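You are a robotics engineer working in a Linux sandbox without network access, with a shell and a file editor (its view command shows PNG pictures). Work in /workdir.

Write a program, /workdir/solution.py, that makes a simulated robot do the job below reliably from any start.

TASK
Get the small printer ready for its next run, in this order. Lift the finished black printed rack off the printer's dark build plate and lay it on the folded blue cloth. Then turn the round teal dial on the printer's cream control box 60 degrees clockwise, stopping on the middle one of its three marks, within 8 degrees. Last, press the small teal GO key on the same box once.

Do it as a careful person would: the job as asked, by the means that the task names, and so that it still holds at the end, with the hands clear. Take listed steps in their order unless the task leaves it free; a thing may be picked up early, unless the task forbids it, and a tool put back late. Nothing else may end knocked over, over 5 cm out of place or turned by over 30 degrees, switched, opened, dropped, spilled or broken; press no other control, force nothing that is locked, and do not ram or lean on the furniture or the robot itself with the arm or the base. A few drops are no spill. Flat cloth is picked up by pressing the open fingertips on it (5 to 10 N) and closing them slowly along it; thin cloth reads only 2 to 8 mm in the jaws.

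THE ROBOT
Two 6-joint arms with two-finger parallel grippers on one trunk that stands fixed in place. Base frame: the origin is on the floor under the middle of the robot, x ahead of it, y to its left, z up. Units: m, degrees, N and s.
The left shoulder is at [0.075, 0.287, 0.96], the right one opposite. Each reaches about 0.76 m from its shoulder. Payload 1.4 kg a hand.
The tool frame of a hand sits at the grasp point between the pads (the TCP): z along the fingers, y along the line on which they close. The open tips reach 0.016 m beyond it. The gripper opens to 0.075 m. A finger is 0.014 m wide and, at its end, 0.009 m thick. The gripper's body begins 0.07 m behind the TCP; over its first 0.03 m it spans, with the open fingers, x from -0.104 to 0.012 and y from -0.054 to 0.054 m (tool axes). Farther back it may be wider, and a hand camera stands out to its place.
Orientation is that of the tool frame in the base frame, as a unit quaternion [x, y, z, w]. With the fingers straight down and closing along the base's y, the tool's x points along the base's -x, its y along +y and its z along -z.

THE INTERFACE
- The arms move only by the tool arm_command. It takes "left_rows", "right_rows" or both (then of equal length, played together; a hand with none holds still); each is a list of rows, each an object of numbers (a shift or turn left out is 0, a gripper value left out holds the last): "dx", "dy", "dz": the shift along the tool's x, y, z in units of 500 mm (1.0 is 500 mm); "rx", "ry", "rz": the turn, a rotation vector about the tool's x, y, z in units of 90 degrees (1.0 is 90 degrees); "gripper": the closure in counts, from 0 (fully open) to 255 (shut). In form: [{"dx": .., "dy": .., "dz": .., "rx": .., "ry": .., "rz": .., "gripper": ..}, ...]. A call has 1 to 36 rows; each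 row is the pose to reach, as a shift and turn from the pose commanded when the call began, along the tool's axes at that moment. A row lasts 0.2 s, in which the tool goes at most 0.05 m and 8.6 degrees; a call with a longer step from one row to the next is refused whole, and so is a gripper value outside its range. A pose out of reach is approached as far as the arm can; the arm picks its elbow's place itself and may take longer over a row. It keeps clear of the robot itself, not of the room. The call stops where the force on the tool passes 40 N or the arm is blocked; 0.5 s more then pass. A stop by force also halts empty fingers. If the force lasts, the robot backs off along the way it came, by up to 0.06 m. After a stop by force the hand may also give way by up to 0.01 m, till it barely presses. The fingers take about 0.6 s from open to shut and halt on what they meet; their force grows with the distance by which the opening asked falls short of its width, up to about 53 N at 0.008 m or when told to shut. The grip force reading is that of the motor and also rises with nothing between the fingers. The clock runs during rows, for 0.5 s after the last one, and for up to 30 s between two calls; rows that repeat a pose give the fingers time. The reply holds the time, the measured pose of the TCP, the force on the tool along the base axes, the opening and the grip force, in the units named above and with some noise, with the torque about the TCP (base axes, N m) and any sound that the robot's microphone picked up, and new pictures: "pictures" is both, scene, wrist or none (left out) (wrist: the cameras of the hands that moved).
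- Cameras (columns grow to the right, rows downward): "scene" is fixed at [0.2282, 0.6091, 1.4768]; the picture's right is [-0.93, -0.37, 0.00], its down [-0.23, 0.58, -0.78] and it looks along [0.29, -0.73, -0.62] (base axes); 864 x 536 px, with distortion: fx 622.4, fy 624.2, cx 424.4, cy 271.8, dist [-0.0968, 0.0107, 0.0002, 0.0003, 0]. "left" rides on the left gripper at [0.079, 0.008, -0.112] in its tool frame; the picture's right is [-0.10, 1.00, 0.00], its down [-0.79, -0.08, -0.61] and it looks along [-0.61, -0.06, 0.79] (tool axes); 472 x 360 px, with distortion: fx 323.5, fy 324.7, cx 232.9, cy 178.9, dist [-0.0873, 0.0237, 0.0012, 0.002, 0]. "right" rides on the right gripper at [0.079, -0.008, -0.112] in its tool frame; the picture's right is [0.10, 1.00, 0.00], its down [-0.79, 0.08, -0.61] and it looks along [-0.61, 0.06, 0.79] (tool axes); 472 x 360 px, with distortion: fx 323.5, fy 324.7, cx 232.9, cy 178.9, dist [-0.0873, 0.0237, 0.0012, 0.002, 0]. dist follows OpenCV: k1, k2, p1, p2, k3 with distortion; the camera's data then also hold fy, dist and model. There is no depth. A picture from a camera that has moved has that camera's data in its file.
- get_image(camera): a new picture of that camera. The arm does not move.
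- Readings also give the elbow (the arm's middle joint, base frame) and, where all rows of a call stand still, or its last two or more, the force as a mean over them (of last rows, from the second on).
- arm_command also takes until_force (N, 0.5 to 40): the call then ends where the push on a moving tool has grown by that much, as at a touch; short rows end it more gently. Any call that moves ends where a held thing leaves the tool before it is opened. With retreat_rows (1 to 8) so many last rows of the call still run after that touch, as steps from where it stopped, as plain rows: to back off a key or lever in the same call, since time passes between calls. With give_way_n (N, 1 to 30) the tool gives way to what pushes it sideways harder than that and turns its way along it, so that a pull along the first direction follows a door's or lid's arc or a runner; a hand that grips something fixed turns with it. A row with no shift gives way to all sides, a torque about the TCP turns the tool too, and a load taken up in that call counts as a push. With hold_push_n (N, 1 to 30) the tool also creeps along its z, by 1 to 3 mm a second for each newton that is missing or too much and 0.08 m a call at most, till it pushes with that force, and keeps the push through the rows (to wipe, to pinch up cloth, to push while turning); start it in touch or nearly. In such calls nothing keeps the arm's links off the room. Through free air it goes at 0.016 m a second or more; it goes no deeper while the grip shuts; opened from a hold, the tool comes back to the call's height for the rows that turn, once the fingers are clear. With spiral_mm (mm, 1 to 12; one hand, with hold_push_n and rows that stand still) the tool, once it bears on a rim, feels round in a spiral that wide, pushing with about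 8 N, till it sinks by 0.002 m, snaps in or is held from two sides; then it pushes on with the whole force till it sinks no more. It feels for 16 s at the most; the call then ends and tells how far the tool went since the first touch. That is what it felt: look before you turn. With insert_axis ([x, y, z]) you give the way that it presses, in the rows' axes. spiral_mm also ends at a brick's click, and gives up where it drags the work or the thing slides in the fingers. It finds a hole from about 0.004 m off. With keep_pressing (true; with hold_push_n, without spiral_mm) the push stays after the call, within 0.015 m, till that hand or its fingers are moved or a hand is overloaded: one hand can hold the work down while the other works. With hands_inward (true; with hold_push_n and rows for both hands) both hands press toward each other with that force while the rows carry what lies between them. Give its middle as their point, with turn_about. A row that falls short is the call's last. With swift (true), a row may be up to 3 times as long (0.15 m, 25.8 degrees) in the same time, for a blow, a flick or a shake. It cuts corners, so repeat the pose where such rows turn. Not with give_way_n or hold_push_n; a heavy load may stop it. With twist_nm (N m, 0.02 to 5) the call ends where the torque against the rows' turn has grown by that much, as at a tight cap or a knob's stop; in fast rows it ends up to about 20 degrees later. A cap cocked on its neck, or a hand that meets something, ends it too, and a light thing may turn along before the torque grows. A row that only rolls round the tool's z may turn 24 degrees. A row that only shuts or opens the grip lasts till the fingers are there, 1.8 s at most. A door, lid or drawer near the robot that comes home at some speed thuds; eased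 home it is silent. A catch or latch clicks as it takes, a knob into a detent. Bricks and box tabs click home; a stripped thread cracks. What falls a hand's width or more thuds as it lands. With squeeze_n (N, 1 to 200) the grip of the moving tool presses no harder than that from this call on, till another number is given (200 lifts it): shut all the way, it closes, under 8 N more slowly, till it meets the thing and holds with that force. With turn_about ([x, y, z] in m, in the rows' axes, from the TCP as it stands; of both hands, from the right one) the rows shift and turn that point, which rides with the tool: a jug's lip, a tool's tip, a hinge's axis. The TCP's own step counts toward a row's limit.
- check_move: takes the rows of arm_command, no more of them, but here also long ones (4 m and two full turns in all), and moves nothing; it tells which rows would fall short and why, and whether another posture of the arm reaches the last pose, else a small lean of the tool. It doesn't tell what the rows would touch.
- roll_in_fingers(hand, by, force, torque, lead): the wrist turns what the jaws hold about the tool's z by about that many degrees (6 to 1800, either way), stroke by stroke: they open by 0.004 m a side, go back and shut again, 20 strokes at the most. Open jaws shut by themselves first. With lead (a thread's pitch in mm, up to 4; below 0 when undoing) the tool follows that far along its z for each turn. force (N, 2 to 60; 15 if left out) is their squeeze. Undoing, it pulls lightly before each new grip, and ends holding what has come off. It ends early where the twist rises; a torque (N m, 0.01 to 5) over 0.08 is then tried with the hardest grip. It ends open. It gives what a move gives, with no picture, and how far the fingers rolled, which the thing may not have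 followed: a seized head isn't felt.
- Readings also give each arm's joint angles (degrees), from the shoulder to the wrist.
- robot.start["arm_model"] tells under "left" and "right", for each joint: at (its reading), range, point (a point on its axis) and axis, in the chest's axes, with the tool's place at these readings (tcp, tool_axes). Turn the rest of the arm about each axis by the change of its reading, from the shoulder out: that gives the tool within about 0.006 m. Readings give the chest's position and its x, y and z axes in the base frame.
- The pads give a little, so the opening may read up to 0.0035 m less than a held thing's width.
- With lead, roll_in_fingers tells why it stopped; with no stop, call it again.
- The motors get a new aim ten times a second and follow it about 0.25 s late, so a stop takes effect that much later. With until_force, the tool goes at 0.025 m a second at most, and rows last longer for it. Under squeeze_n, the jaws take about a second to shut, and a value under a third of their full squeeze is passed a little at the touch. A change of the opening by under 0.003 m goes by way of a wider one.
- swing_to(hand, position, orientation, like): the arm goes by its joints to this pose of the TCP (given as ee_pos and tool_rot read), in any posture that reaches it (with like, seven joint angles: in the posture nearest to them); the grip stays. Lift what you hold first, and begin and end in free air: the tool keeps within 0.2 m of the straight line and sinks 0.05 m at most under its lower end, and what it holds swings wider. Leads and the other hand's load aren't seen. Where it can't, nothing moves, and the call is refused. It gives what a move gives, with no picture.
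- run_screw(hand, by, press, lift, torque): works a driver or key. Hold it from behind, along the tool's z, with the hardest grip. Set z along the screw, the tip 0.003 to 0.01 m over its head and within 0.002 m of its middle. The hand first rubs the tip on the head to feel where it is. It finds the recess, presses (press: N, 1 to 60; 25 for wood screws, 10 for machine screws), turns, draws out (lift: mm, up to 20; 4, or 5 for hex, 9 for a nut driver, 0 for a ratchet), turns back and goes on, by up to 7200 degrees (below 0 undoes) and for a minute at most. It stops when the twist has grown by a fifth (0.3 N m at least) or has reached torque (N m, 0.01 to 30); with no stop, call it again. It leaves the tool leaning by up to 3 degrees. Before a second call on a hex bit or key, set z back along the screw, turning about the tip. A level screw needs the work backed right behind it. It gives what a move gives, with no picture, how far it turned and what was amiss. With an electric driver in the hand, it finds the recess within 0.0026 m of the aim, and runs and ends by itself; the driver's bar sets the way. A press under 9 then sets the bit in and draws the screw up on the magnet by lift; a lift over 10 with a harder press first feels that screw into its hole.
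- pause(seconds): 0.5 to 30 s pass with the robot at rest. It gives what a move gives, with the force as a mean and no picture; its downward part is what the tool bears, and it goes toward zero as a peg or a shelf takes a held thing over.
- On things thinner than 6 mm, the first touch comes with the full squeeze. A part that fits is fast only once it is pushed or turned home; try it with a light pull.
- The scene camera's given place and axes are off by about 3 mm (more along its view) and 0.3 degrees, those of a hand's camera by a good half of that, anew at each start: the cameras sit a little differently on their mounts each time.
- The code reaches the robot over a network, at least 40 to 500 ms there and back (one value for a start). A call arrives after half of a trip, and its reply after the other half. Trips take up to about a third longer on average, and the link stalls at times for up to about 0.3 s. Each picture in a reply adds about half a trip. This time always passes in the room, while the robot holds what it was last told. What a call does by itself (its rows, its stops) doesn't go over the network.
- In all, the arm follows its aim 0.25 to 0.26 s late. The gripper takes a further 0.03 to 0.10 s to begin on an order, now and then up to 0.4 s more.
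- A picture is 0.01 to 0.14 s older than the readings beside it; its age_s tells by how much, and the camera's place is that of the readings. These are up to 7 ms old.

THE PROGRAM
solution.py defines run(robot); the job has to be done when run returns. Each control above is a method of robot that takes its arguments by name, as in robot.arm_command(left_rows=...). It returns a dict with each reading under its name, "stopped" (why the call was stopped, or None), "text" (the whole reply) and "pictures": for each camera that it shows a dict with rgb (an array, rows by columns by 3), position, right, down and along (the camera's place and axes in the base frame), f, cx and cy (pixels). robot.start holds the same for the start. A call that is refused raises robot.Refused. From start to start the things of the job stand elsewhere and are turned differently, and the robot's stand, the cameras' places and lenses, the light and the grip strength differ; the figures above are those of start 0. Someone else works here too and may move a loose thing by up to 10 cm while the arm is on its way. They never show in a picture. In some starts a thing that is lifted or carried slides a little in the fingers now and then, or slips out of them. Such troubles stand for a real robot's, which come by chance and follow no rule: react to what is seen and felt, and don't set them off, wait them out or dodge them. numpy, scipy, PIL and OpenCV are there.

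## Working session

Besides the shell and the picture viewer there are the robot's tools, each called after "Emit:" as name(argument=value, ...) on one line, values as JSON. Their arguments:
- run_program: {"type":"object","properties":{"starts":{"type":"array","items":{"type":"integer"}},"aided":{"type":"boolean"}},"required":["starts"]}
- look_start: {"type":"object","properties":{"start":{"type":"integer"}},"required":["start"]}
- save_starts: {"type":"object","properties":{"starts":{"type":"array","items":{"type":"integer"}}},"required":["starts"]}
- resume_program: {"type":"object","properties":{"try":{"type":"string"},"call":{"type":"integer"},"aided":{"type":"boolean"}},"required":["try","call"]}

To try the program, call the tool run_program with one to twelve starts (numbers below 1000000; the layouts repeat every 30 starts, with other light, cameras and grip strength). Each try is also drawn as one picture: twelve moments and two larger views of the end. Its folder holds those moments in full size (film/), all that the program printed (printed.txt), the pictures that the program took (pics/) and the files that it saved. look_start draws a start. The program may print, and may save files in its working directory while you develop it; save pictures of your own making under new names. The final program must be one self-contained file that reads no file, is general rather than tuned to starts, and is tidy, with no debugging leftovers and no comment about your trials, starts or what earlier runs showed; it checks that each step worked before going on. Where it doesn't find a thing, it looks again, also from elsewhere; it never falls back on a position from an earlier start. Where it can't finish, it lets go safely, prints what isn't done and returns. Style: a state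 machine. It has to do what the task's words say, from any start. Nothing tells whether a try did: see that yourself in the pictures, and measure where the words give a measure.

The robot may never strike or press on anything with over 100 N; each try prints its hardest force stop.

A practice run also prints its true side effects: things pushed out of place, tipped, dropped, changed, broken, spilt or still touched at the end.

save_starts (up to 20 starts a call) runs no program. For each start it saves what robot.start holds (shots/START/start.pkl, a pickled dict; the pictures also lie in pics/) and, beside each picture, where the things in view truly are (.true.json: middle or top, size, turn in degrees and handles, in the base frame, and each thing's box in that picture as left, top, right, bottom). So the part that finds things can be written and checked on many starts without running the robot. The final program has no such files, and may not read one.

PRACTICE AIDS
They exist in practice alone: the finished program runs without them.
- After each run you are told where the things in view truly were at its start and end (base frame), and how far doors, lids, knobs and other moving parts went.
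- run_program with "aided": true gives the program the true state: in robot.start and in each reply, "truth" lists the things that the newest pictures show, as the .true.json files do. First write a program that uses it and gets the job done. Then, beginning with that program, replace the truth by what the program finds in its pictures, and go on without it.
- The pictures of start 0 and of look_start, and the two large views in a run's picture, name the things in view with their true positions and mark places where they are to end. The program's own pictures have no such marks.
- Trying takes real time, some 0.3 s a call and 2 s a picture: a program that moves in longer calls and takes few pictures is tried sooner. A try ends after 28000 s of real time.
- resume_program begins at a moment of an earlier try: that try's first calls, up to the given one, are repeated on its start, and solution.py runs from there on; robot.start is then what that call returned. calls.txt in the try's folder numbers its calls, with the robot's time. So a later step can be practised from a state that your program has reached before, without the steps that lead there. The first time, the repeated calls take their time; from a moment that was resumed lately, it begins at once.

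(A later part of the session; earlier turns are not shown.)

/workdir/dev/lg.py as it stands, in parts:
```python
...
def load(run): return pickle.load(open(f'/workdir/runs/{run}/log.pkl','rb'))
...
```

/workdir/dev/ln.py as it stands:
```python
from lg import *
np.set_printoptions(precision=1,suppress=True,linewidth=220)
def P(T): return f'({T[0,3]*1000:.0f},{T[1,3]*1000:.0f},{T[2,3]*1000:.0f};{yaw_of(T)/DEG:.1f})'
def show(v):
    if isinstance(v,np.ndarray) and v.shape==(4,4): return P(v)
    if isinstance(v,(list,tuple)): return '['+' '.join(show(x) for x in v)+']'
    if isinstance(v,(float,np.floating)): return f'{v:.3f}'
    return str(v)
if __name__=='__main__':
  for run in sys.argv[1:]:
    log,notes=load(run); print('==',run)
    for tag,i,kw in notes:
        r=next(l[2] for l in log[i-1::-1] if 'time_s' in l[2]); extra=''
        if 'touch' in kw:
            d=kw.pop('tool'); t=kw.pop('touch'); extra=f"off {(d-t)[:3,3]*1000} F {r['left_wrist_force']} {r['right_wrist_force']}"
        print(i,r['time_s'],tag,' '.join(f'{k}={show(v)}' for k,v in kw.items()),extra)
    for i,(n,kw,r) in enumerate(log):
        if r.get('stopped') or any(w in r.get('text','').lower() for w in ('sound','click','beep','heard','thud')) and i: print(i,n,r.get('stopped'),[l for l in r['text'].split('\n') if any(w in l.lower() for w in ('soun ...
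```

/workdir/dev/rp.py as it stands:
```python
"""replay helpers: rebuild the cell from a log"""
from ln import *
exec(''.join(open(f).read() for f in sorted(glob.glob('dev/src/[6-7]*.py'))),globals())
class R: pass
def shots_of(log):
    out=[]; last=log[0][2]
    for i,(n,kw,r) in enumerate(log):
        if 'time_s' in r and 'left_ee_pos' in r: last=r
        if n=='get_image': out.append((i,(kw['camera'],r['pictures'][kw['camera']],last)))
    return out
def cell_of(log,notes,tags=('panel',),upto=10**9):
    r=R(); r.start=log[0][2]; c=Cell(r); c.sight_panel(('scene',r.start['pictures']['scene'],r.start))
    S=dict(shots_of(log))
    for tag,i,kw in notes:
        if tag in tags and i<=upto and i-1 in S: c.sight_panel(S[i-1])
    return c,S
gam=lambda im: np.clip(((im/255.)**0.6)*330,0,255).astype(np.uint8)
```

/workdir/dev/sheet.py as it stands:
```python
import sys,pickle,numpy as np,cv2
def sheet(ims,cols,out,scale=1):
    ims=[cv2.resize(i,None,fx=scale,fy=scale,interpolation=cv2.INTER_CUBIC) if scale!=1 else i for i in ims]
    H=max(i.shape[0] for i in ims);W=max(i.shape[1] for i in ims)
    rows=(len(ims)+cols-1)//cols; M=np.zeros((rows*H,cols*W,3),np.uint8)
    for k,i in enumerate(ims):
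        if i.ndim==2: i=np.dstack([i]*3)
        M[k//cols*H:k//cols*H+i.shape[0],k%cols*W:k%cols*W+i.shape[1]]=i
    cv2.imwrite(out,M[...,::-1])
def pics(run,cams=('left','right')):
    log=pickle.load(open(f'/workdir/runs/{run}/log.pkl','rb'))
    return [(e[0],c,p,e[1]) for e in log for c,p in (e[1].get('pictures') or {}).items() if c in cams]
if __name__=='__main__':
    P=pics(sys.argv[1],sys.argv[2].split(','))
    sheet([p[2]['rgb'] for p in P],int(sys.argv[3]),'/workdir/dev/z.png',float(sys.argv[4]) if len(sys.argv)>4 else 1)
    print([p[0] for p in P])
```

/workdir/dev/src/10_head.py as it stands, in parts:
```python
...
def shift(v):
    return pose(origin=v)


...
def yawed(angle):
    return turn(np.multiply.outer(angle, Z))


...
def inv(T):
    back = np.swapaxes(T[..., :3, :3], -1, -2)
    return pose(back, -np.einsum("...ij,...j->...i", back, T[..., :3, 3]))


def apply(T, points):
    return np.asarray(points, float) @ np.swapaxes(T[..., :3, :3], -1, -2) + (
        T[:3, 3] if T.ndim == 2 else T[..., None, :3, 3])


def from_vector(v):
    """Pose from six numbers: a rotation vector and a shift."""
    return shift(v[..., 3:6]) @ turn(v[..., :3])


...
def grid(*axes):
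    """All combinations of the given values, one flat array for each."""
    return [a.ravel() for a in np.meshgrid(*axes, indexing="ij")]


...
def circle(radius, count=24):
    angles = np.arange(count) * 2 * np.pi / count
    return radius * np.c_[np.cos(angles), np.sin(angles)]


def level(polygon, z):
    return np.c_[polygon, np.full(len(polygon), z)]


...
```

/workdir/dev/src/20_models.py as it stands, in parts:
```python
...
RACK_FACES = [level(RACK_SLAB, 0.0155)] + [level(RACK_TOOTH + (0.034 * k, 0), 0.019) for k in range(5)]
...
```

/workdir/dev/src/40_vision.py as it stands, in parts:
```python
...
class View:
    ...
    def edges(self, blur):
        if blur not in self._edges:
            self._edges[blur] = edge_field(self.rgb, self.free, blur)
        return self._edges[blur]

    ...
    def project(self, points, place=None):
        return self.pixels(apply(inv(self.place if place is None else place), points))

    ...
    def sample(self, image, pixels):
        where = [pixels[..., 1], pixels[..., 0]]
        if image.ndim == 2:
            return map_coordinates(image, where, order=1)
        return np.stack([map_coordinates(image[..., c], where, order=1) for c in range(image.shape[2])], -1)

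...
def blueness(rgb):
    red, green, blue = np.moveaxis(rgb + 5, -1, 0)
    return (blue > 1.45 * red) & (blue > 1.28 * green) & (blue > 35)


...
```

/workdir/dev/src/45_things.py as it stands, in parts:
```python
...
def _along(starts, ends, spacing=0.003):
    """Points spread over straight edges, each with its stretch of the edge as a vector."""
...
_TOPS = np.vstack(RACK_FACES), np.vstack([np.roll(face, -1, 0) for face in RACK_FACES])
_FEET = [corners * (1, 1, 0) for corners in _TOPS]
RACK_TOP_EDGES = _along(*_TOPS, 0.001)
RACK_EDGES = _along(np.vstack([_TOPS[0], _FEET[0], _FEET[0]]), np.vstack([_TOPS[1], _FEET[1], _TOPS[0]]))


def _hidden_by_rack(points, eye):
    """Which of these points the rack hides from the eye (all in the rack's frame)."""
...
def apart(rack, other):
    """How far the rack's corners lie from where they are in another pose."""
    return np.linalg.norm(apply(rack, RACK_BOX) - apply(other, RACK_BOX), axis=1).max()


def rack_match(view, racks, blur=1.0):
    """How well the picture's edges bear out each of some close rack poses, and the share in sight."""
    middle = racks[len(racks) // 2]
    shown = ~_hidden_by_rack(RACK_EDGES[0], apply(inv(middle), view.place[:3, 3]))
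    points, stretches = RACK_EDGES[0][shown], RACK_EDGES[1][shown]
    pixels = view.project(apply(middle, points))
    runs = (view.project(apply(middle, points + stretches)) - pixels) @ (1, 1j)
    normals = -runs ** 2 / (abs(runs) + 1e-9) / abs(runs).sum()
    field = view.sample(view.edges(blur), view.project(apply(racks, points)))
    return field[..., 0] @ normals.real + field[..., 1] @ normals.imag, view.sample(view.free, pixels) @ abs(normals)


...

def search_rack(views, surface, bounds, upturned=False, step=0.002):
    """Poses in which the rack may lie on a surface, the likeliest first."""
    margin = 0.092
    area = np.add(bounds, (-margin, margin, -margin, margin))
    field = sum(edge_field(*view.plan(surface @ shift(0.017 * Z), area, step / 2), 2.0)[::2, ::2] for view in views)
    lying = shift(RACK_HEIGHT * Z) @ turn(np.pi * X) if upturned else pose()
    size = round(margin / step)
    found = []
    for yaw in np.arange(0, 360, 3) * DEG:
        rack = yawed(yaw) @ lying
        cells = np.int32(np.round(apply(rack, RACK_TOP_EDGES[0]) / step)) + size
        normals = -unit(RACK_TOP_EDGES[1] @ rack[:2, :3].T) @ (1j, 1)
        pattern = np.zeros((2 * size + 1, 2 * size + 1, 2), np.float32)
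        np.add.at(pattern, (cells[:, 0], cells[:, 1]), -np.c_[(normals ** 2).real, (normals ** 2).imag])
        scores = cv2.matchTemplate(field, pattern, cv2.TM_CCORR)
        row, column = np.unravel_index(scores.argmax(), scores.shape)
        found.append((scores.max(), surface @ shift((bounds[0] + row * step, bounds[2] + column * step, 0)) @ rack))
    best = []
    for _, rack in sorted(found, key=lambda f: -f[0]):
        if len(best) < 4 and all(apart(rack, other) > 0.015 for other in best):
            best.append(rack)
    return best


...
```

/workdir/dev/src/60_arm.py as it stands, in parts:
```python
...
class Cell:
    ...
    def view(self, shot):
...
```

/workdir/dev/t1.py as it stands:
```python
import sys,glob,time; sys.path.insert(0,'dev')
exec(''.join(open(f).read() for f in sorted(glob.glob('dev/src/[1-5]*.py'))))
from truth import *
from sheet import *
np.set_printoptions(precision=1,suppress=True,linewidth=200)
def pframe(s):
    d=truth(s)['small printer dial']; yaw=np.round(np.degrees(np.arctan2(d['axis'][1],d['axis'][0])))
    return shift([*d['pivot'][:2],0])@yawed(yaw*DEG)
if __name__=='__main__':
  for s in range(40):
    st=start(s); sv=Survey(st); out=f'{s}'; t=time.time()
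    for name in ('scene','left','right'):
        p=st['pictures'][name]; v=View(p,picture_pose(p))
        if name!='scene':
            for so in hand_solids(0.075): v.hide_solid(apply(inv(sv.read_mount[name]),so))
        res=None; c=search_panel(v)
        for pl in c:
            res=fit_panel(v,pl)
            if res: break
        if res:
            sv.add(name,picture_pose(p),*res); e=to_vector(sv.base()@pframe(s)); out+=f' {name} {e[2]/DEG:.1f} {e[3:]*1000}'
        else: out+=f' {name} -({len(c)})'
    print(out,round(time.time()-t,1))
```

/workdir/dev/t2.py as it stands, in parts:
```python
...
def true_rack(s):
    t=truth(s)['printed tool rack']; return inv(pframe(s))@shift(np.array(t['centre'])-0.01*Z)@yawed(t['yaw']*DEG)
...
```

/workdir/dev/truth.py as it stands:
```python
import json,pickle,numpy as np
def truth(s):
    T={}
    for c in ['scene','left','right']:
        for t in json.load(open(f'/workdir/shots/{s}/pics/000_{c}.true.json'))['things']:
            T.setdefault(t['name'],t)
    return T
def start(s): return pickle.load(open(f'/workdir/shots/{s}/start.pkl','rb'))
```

Emit:
resume_program(try="012_start7", call=82)

```text
start 7: the program ran to its end; ended at 855 s after 508 calls; force stops 1, the hardest at 40 N; side effects: none; picture: runs/019_start7/film.png
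truly, at the start (base frame, m): printed tool rack middle [0.755, -0.063, 0.86], turned 45.0 degrees; folded cleaning cloth middle [0.442, 0.098, 0.77], turned 132.0 degrees; small printer dial middle [0.57, 0.017, 0.803], turned to 0.0 degrees (shut 0.0, open 120.0); go key middle [0.597, -0.023, 0.794], slid to -0.0 (shut 0.0, open 0.002); small printer type key middle [0.62, -0.003, 0.805], slid to -0.0 (shut 0.0, open 0.002); small printer feed tube middle [0.691, 0.158, 1.117]
truly, at the end (base frame, m): printed tool rack middle [0.442, 0.094, 0.79], turned 90.0 degrees; folded cleaning cloth middle [0.442, 0.098, 0.77], turned 132.0 degrees; small printer dial middle [0.57, 0.017, 0.803], turned to 59.5 degrees (shut 0.0, open 120.0); go key middle [0.597, -0.023, 0.794], slid to -0.0 (shut 0.0, open 0.002); small printer type key middle [0.62, -0.003, 0.805], slid to -0.0 (shut 0.0, open 0.002); small printer bed middle [0.787, -0.07, 0.837], slid to 0.0 (shut 0.0, open 0.17); slate build plate middle [0.791, -0.073, 0.849], turned -45.0 degrees; art brush middle [0.246, 0.571, 0.765], turned -43.0 degrees; small printer head middle [0.788, 0.073, 0.984], slid to 0.0 (shut -0.015, open 0.21); marker pen middle [0.251, 0.605, 0.769], turned -48.0 degrees; printed enclosure middle [0.385, 0.555, 0.771], turned -45.0 degrees; small printer beam middle [0.832, 0.057, 0.986], slid to 0.0 (shut -0.08, open 0.08); usb stick middle [0.403, 0.424, 0.764], turned -25.0 degrees; printed plaque middle [0.302, 0.634, 0.767], turned -45.0 degrees; brass nozzle middle [0.454, 0.475, 0.769], turned -45.0 degrees; filler tin lid middle [0.164, 0.681, 0.762], turned -20.0 degrees
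truly, parts that move: small printer dial turns from 0 (shut) to 120 (open) degrees: 0 at the start, 0 to 59.5 on the way, 59.5 at the end; go key slides from 0 (shut) to 2 (open) mm: -0 at the start, -0 to 2 on the way, -0 at the end; small printer type key slides from 0 (shut) to 2 (open) mm: -0 at the start, -0 to -0 on the way, -0 at the end; small printer bed slides from 0 (shut) to 170 (open) mm: 0 at the start, 0 to 0 on the way, 0 at the end; small printer head slides from -15 (shut) to 210 (open) mm: 0 at the start, 0 to 0 on the way, 0 at the end; small printer power switch turns from -12 (shut) to 12 (open) degrees: 12 at the start, 12 to 12 on the way, 12 at the end; small printer beam slides from -80 (shut) to 80 (open) mm: 0 at the start, 0 to 0 on the way, 0 at the end
(90, 100) bend 35 | tap: 2 2 4 0 1 4 | old: 1 1 1 1 1 1 | step: 0 1+++ 1 1 1 1
(90, 90) bend 29 | tap: 0 1 1 1 STOP 0 | old: 1 1 1 1 1 1 | step: 1 1 1 2 1 1
(15, 70) bend 43 | tap: 0 1 2 1 2 2 | old: 1 1 1 1 1 1 | step: 1 1 1 1 1 1
```

```bash
cd /workdir; cat dev/t2.py | head -20; cat > dev/o1.py <<'E'
from rp import *
import t1
from t2 import true_rack
from sheet import sheet
def overlay(v,rack,K=2,crop=None,col=(255,0,0),im=None):
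    if im is None: im=cv2.resize(gam(v.rgb),None,fx=K,fy=K,interpolation=cv2.INTER_CUBIC)
    shown=~t1._hidden_by_rack(RACK_EDGES[0],apply(inv(rack),v.place[:3,3]))
    for p in v.project(apply(rack,RACK_EDGES[0][shown])): cv2.circle(im,tuple(int(a) for a in (p+0.5)*K),1,col,-1)
    return im
if __name__=='__main__':
    ims=[]
    for run,idx,s in [('012_start4',37,4),('012_start7',35,7),('012_start8',37,8),('012_start9',34,9)]:
        log,notes=load(run); c,S=cell_of(log,notes); v=c.view(S[idx]); rack=true_rack(s); print(P(rack))
        ims.append(overlay(v,rack,2)[0:560,130:810])
    sheet(ims,2,'dev/z.png')
E
python dev/o1.py
```

```text
import sys; sys.path.insert(0,'dev')
from t1 import *
import pickle
cams=pickle.load(open('dev/scams.pkl','rb'))
def true_rack(s):
    t=truth(s)['printed tool rack']; return inv(pframe(s))@shift(np.array(t['centre'])-0.01*Z)@yawed(t['yaw']*DEG)
if __name__=='__main__':
  for s in range(40):
    p,C=cams[s]; v=View(p,C); t=time.time()
    c=search_rack([v],shift(PLATE_Z*Z),PLATE); res=[refine_rack([v],r) for r in c]; k=int(np.argmax([r[1] for r in res]))
    e=to_vector(inv(true_rack(s))@res[k][0])
    print(s,k,[round(float(r[1]),2) for r in res],round(e[2]/DEG,1),e[3:]*1000,round(time.time()-t,1))
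(72,-188,850;-0.0)
(72,-188,850;-0.0)
(23,-192,850;94.0)
(72,-187,850;-0.0)
```

View /workdir/dev/z.png

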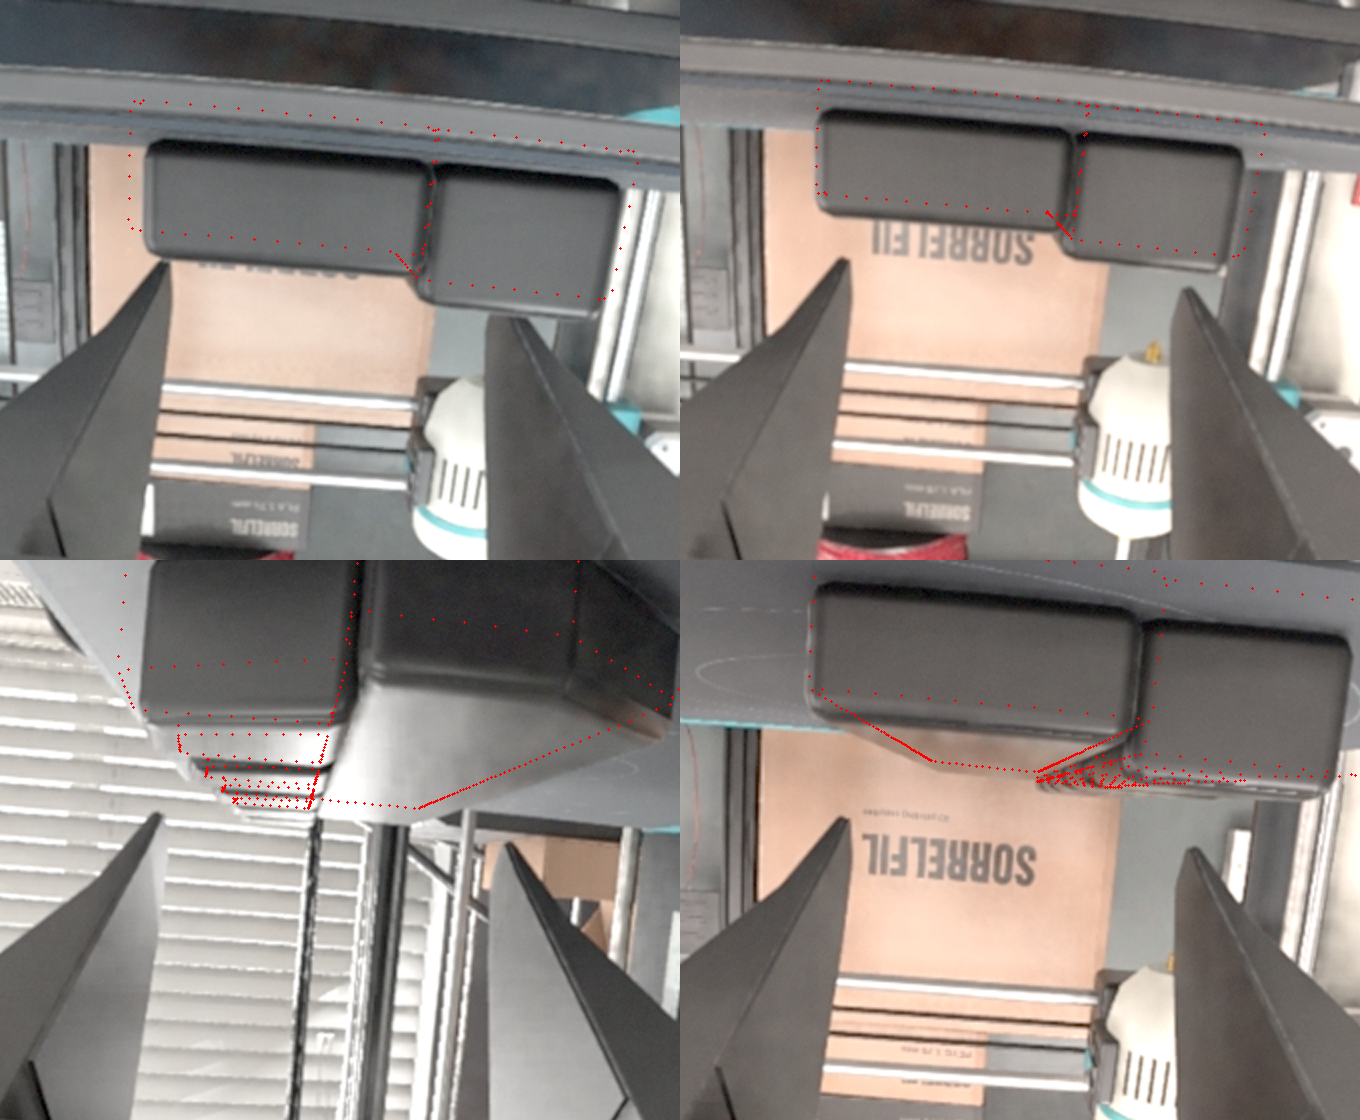

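```bash
cd /workdir; cat > dev/o2.py <<'E'
from rp import *
from t2 import true_rack
SPOTS=np.vstack([level(np.transpose(grid(np.linspace(-0.072,0.062,9),(-0.022,-0.012,-0.002))),0.0155)]+[[f.mean(0)] for f in RACK_FACES[1:]])
def dark(v,rack):
    px=v.project(apply(rack,SPOTS)); seen=v.sample(v.free,px)>0.99; rgb=v.sample(v.rgb,px)[seen]
    if len(rgb)<5: return None
    w=np.percentile(v.rgb[::4,::4].mean(-1),95)
    return np.percentile(rgb.mean(-1),75)/w, blueness(rgb).mean()
for run in ['011_start2','011_start3']+[f'012_start{s}' for s in range(4,10)]:
    s=int(run.split('start')[1]); log,notes=load(run); c,S=cell_of(log,notes); out=run+' T:'; o2=' F:'
    for tag,i,kw in notes:
        if tag in('racks','laid'):
            v=c.view(S[i-1]); name=S[i-1][0][0]
            cands=[(kw['rack'],kw['fit'])] if tag=='laid' else kw['fits']
            for k,(r,f) in enumerate(cands):
                d=dark(v,r)
                if d is None: continue
                true=tag=='laid' or apart(r,true_rack(s))<0.02
                if true and k==0: out+=f' {name}{d[0]:.2f}'
                if not true and f>0.4: o2+=f' {name}{f:.2f}:{d[0]:.2f}/{d[1]:.1f}@{r[2,3]*100:.0f}'
    print(out);print('   ',o2)
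E
python dev/o2.py 2>&1 | grep -v Warn
```

```text
011_start2 T: s0.21 r0.16 r0.16 s0.16
     F: s0.46:0.34/0.0@85
011_start3 T: s0.17 r0.14 r0.17 s0.16
     F: s0.54:0.18/0.0@85
012_start4 T: s0.31 r0.12 r0.17 r0.23 r0.25 s0.17
     F: s0.50:0.51/0.2@78 s0.41:0.87/0.0@85 s0.41:1.25/0.0@76
012_start5 T: s0.21 r0.26 r0.16 s0.21 l0.17 l0.23 l0.59 s0.22
     F: s0.40:0.45/0.0@85
012_start6 T: s0.33 r0.14 r0.17 r0.87 s0.19 s0.21
     F: s0.46:0.95/0.0@85 s0.40:1.16/0.0@85 s0.70:0.24/0.0@76 s0.68:0.25/0.0@78 s0.50:1.10/0.0@85 r0.82:0.30/0.0@78 r0.82:0.30/0.0@78 r0.82:0.30/0.0@78 r0.66:0.22/0.0@78 r0.68:0.22/0.0@78
012_start7 T: r0.16 r0.24 s0.16
     F: s0.54:0.96/0.1@78 s0.46:0.54/0.8@78 r0.45:0.53/0.9@76
012_start8 T: s0.24 r0.14 r0.17 r0.97 s0.17
     F: s0.42:0.96/0.0@85
012_start9 T: s0.20 r0.12 r0.18 r0.39 s0.21
     F:
```

```bash
cd /workdir; python - <<'E'
import re
p='dev/src/45_things.py'; s=open(p).read()
a=s.index('def rack_match'); b=s.index('def search_rack')
s=s[:a]+'''def rack_match(view, rack, moves, blur):
    """How well the picture's edges bear out the rack after each of some small moves, and the share in sight."""
    shown = ~_hidden_by_rack(RACK_EDGES[0], apply(inv(rack), view.place[:3, 3]))
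    points, stretches = RACK_EDGES[0][shown], RACK_EDGES[1][shown]
    pixels = view.project(apply(rack, points))
    runs = (view.project(apply(rack, points + stretches)) - pixels) @ (1, 1j)
    normals = -runs ** 2 / (abs(runs) + 1e-9) / (abs(runs).sum() + 1e-9)
    field = view.sample(view.edges(blur), view.project(apply(rack @ moves, points)))
    return field[..., 0] @ normals.real + field[..., 1] @ normals.imag, view.sample(view.free, pixels) @ abs(normals)


def rack_brightness(view, rack):
    """Brightness of the place where the rack would be, as a share of the picture's white."""
    pixels = view.project(apply(rack, RACK_SPOTS))
    greys = view.sample(view.rgb, pixels).mean(-1)[view.sample(view.free, pixels) > 0.99]
    return np.percentile(greys, 75) / np.percentile(view.rgb[::4, ::4].mean(-1), 95) if len(greys) > 5 else 1


def refine_rack(views, rack, reach=0.004, flat=True):
    """Move a rack, on its surface or freely, to fit the pictures; returns its pose and how well it fits (0 to 1)."""
    random = np.random.default_rng(0)
    freedom = np.array([0, 0, 12, 1, 1, 0] if flat else [20, 12, 12, 1, 1, 1])
    for size in np.geomspace(reach, 0.0004, 6 if flat else 14):
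        moves = from_vector(np.vstack([np.zeros(6), random.normal(size=(120 if flat else 250, 6)) * freedom * size]))
        scales = [view.focal[0] / np.linalg.norm(view.place[:3, 3] - rack[:3, 3]) for view in views]
        fits = [rack_match(view, rack, moves, max(1, round(0.5 * size * scale))) for view, scale in zip(views, scales)]
        total = sum(fit for fit, _ in fits)
        rack = rack @ moves[total.argmax()]
    blackness = np.clip(1.7 - 2 * min(rack_brightness(view, rack) for view in views), 0.5, 1)
    return rack, blackness * total.max() / max(sum(share for _, share in fits), 0.6)


'''+s[b:]
s=s.replace('''RACK_EDGES = _along(np.vstack([_TOPS[0], _FEET[0], _FEET[0]]), np.vstack([_TOPS[1], _FEET[1], _TOPS[0]]))
''','''RACK_EDGES = _along(np.vstack([_TOPS[0], _FEET[0], _FEET[0]]), np.vstack([_TOPS[1], _FEET[1], _TOPS[0]]))
RACK_SPOTS = np.vstack([level(np.transpose(grid(np.linspace(-0.072, 0.062, 9), (-0.022, -0.012, -0.002))), 0.0155)]
                       + [tooth.mean(0) for tooth in RACK_FACES[1:]])
''')
open(p,'w').write(s)
E
python dev/t2.py 2>&1 | awk '{printf "%s | ", $0; if (NR%2==0) print ""}' | cut -c1-200
cat > /tmp/a.py <<'E'
import sys; sys.path.insert(0,'dev')
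from rp import *
from t2 import true_rack
import time
for run in ['011_start2','011_start3']+[f'012_start{s}' for s in range(4,10)]:
    s=int(run.split('start')[1]); log,notes=load(run); c,S=cell_of(log,notes)
    for tag,i,kw in notes:
        if tag=='hover':
            out=run; t=time.time()
            for v in (c.view(S[i-2]),c.view(S[i-1])):
                for flat in (True,False):
                    r,f=refine_rack([v],kw['rack'],flat=flat); out+=f' {f:.2f}/{apart(r,kw["rack"])*1000:.0f}'
                fs=[refine_rack([v],kw['rack']@shift((dx,dy,0))@yawed(a),flat=False)[1] for dx,dy,a in [(0,0.04,0),(0,-0.04,0),(0.05,0,0),(0.03,0.06,0.2),(-0.03,-0.06,-0.2)]]
                out+=' ('+' '.join(f'{f:.2f}' for f in fs)+') |'
            print(out,round(time.time()-t,1))
E
python /tmp/a.py
```

```text
0 0 [0.65, 0.24, 0.39, 0.17] 0.2 [-0.8  2.3  0. ] 1.6 | 1 0 [0.8, 0.1, 0.31, 0.27] -0.5 [1.1 0.8 0. ] 1.6 | 
2 1 [0.91, 0.91, 0.32, 0.91] 0.2 [0.1 0.4 0. ] 1.4 | 3 0 [0.65, 0.28, 0.3, 0.23] 0.5 [-0.2 -0.4  0. ] 1.3 | 
4 2 [0.22, 0.34, 0.61, 0.1] -0.2 [ 0.3 -2.1  0. ] 1.7 | 5 0 [0.86, 0.31, 0.3, 0.3] 0.0 [-1.   0.4  0. ] 1.6 | 
6 0 [0.69, 0.2, 0.69, 0.26] -0.2 [0. 3. 0.] 1.3 | 7 3 [0.33, 0.36, 0.07, 0.53] -0.4 [0.7 0.7 0. ] 1.6 | 
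8 0 [0.89, 0.27, 0.21, 0.21] -0.0 [-0.8 -0.3  0. ] 1.4 | 9 0 [0.94, 0.25, 0.32, 0.15] 0.1 [-0.2 -1.6  0. ] 1.2 | 
10 0 [0.65, 0.21, 0.28, 0.2] -0.1 [ 0.  -2.4  0. ] 1.2 | 11 2 [0.22, 0.37, 0.42, 0.27] -0.1 [ 2.  -0.3  0. ] 1.2 | 
12 1 [0.2, 0.71, 0.31, 0.17] -0.3 [-0.1  2.3  0. ] 1.2 | 13 3 [0.94, 0.32, 0.22, 0.94] 0.5 [1.4 0.5 0. ] 1.2 | 
14 0 [0.95, 0.26, 0.34, 0.11] 0.1 [-1.1 -0.7  0. ] 1.2 | 15 0 [0.93, 0.93, 0.29, 0.08] 0.2 [-0.1  0.3  0. ] 1.3 | 
16 0 [0.94, 0.24, 0.23, 0.33] -0.7 [ 0.5 -0.1  0. ] 1.5 | 17 0 [0.69, 0.33, 0.11, 0.22] -0.4 [-0.6  1.8  0. ] 1.2 | 
18 0 [0.68, 0.16, 0.25, 0.33] -0.1 [ 0.5 -0.7  0. ] 1.3 | 19 0 [0.74, 0.32, 0.2, 0.15] -0.9 [-1.1 -0.7  0. ] 1.2 | 
20 0 [0.73, 0.1, 0.29, 0.27] -0.4 [0.9 1.5 0. ] 1.2 | 21 0 [0.82, 0.68, 0.29, 0.24] 0.4 [-0.4 -1.1  0. ] 1.3 | 
22 0 [0.77, 0.4, 0.18, 0.28] -0.1 [-1.4 -2.2  0. ] 1.3 | 23 0 [0.9, 0.33, 0.09, 0.29] -0.2 [-0.7  0.5  0. ] 1.6 | 
24 0 [0.82, 0.69, 0.24, 0.23] -0.1 [-0.2  0.9  0. ] 1.3 | 25 0 [0.78, 0.42, 0.32, 0.3] 0.2 [-1.8 -0.3  0. ] 1.3 | 
26 0 [0.86, 0.32, 0.16, 0.36] -0.2 [-0.4 -0.1  0. ] 1.5 | 27 0 [0.75, 0.38, 0.21, 0.27] -0.1 [0.8 1.8 0. ] 1.5 | 
28 2 [0.29, 0.34, 0.43, 0.06] 1.9 [68.8 -1.1  0. ] 1.2 | 29 0 [0.66, 0.35, 0.07, 0.18] -0.3 [ 0.7 -0.8  0. ] 1.2 | 
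30 0 [0.93, 0.26, 0.93, 0.38] -0.3 [-0.3  0.8  0. ] 1.2 | 31 1 [0.19, 0.62, 0.32, 0.51] -0.3 [ 0.9 -3.2  0. ] 1.2 | 
32 0 [0.76, 0.16, 0.33, 0.16] -0.1 [-0.6 -2.1  0. ] 1.2 | 33 0 [0.7, 0.11, 0.39, 0.36] -0.3 [-1.  -0.4  0. ] 1.2 | 
34 0 [0.66, 0.22, 0.31, 0.21] -0.1 [-0.9 -2.7  0. ] 1.2 | 35 0 [0.71, 0.37, 0.09, 0.21] -0.0 [ 0.1 -1.5  0. ] 1.8 | 
36 0 [0.55, 0.18, 0.21, 0.55] 0.4 [0.3 1.1 0. ] 1.6 | 37 0 [0.89, 0.31, 0.11, 0.23] -0.1 [0.4 0.9 0. ] 1.9 | 
38 1 [0.21, 0.74, 0.41, 0.28] 0.2 [-0.3 -1.6  0. ] 1.8 | 39 2 [0.2, 0.36, 0.55, 0.16] 179.7 [-10.1  59.4   0. ] 1.5 | 
011_start2 0.77/3 0.85/13 (0.20 0.31 0.66 0.52 0.14) | 0.49/15 0.72/11 (0.35 0.35 0.41 0.55 0.59) | 7.1
011_start3 0.54/3 0.59/12 (0.27 0.25 0.50 0.47 0.42) | 0.58/10 0.69/8 (0.26 0.39 0.52 0.24 0.24) | 6.9
012_start4 0.46/4 0.47/10 (0.11 0.33 0.42 0.08 0.19) | 0.52/15 1.29/10 (0.72 0.49 1.06 1.08 0.26) | 8.1
012_start4 0.45/2 0.46/15 (0.18 0.37 0.38 0.11 0.19) | 0.62/19 1.14/21 (0.82 0.44 0.94 0.42 0.76) | 8.1
012_start5 0.85/6 0.87/11 (0.27 0.20 0.62 0.28 0.14) | 0.20/10 0.99/8 (0.60 0.65 0.49 0.67 0.42) | 8.4
012_start6 0.70/6 0.71/27 (0.11 0.64 0.54 0.09 0.07) | 0.26/11 0.72/18 (0.34 0.50 0.51 0.36 0.34) | 6.8
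012_start6 0.54/3 0.54/12 (0.49 0.07 0.41 0.07 0.03) | 0.87/4 0.95/5 (0.46 0.31 0.62 0.07 0.14) | 8.9
012_start7 0.54/1 0.61/9 (0.35 0.46 0.53 0.44 0.25) | 0.59/7 1.05/6 (0.86 0.61 1.03 1.00 0.42) | 5.6
012_start8 0.73/2 0.76/6 (0.20 0.29 0.59 0.07 0.12) | 0.23/5 0.20/14 (0.55 0.36 0.27 0.35 0.35) | 7.7
012_start9 0.45/3 0.52/10 (0.05 0.25 0.27 0.10 0.18) | 0.56/17 0.80/18 (0.78 0.73 0.34 0.40 0.70) | 5.2
```

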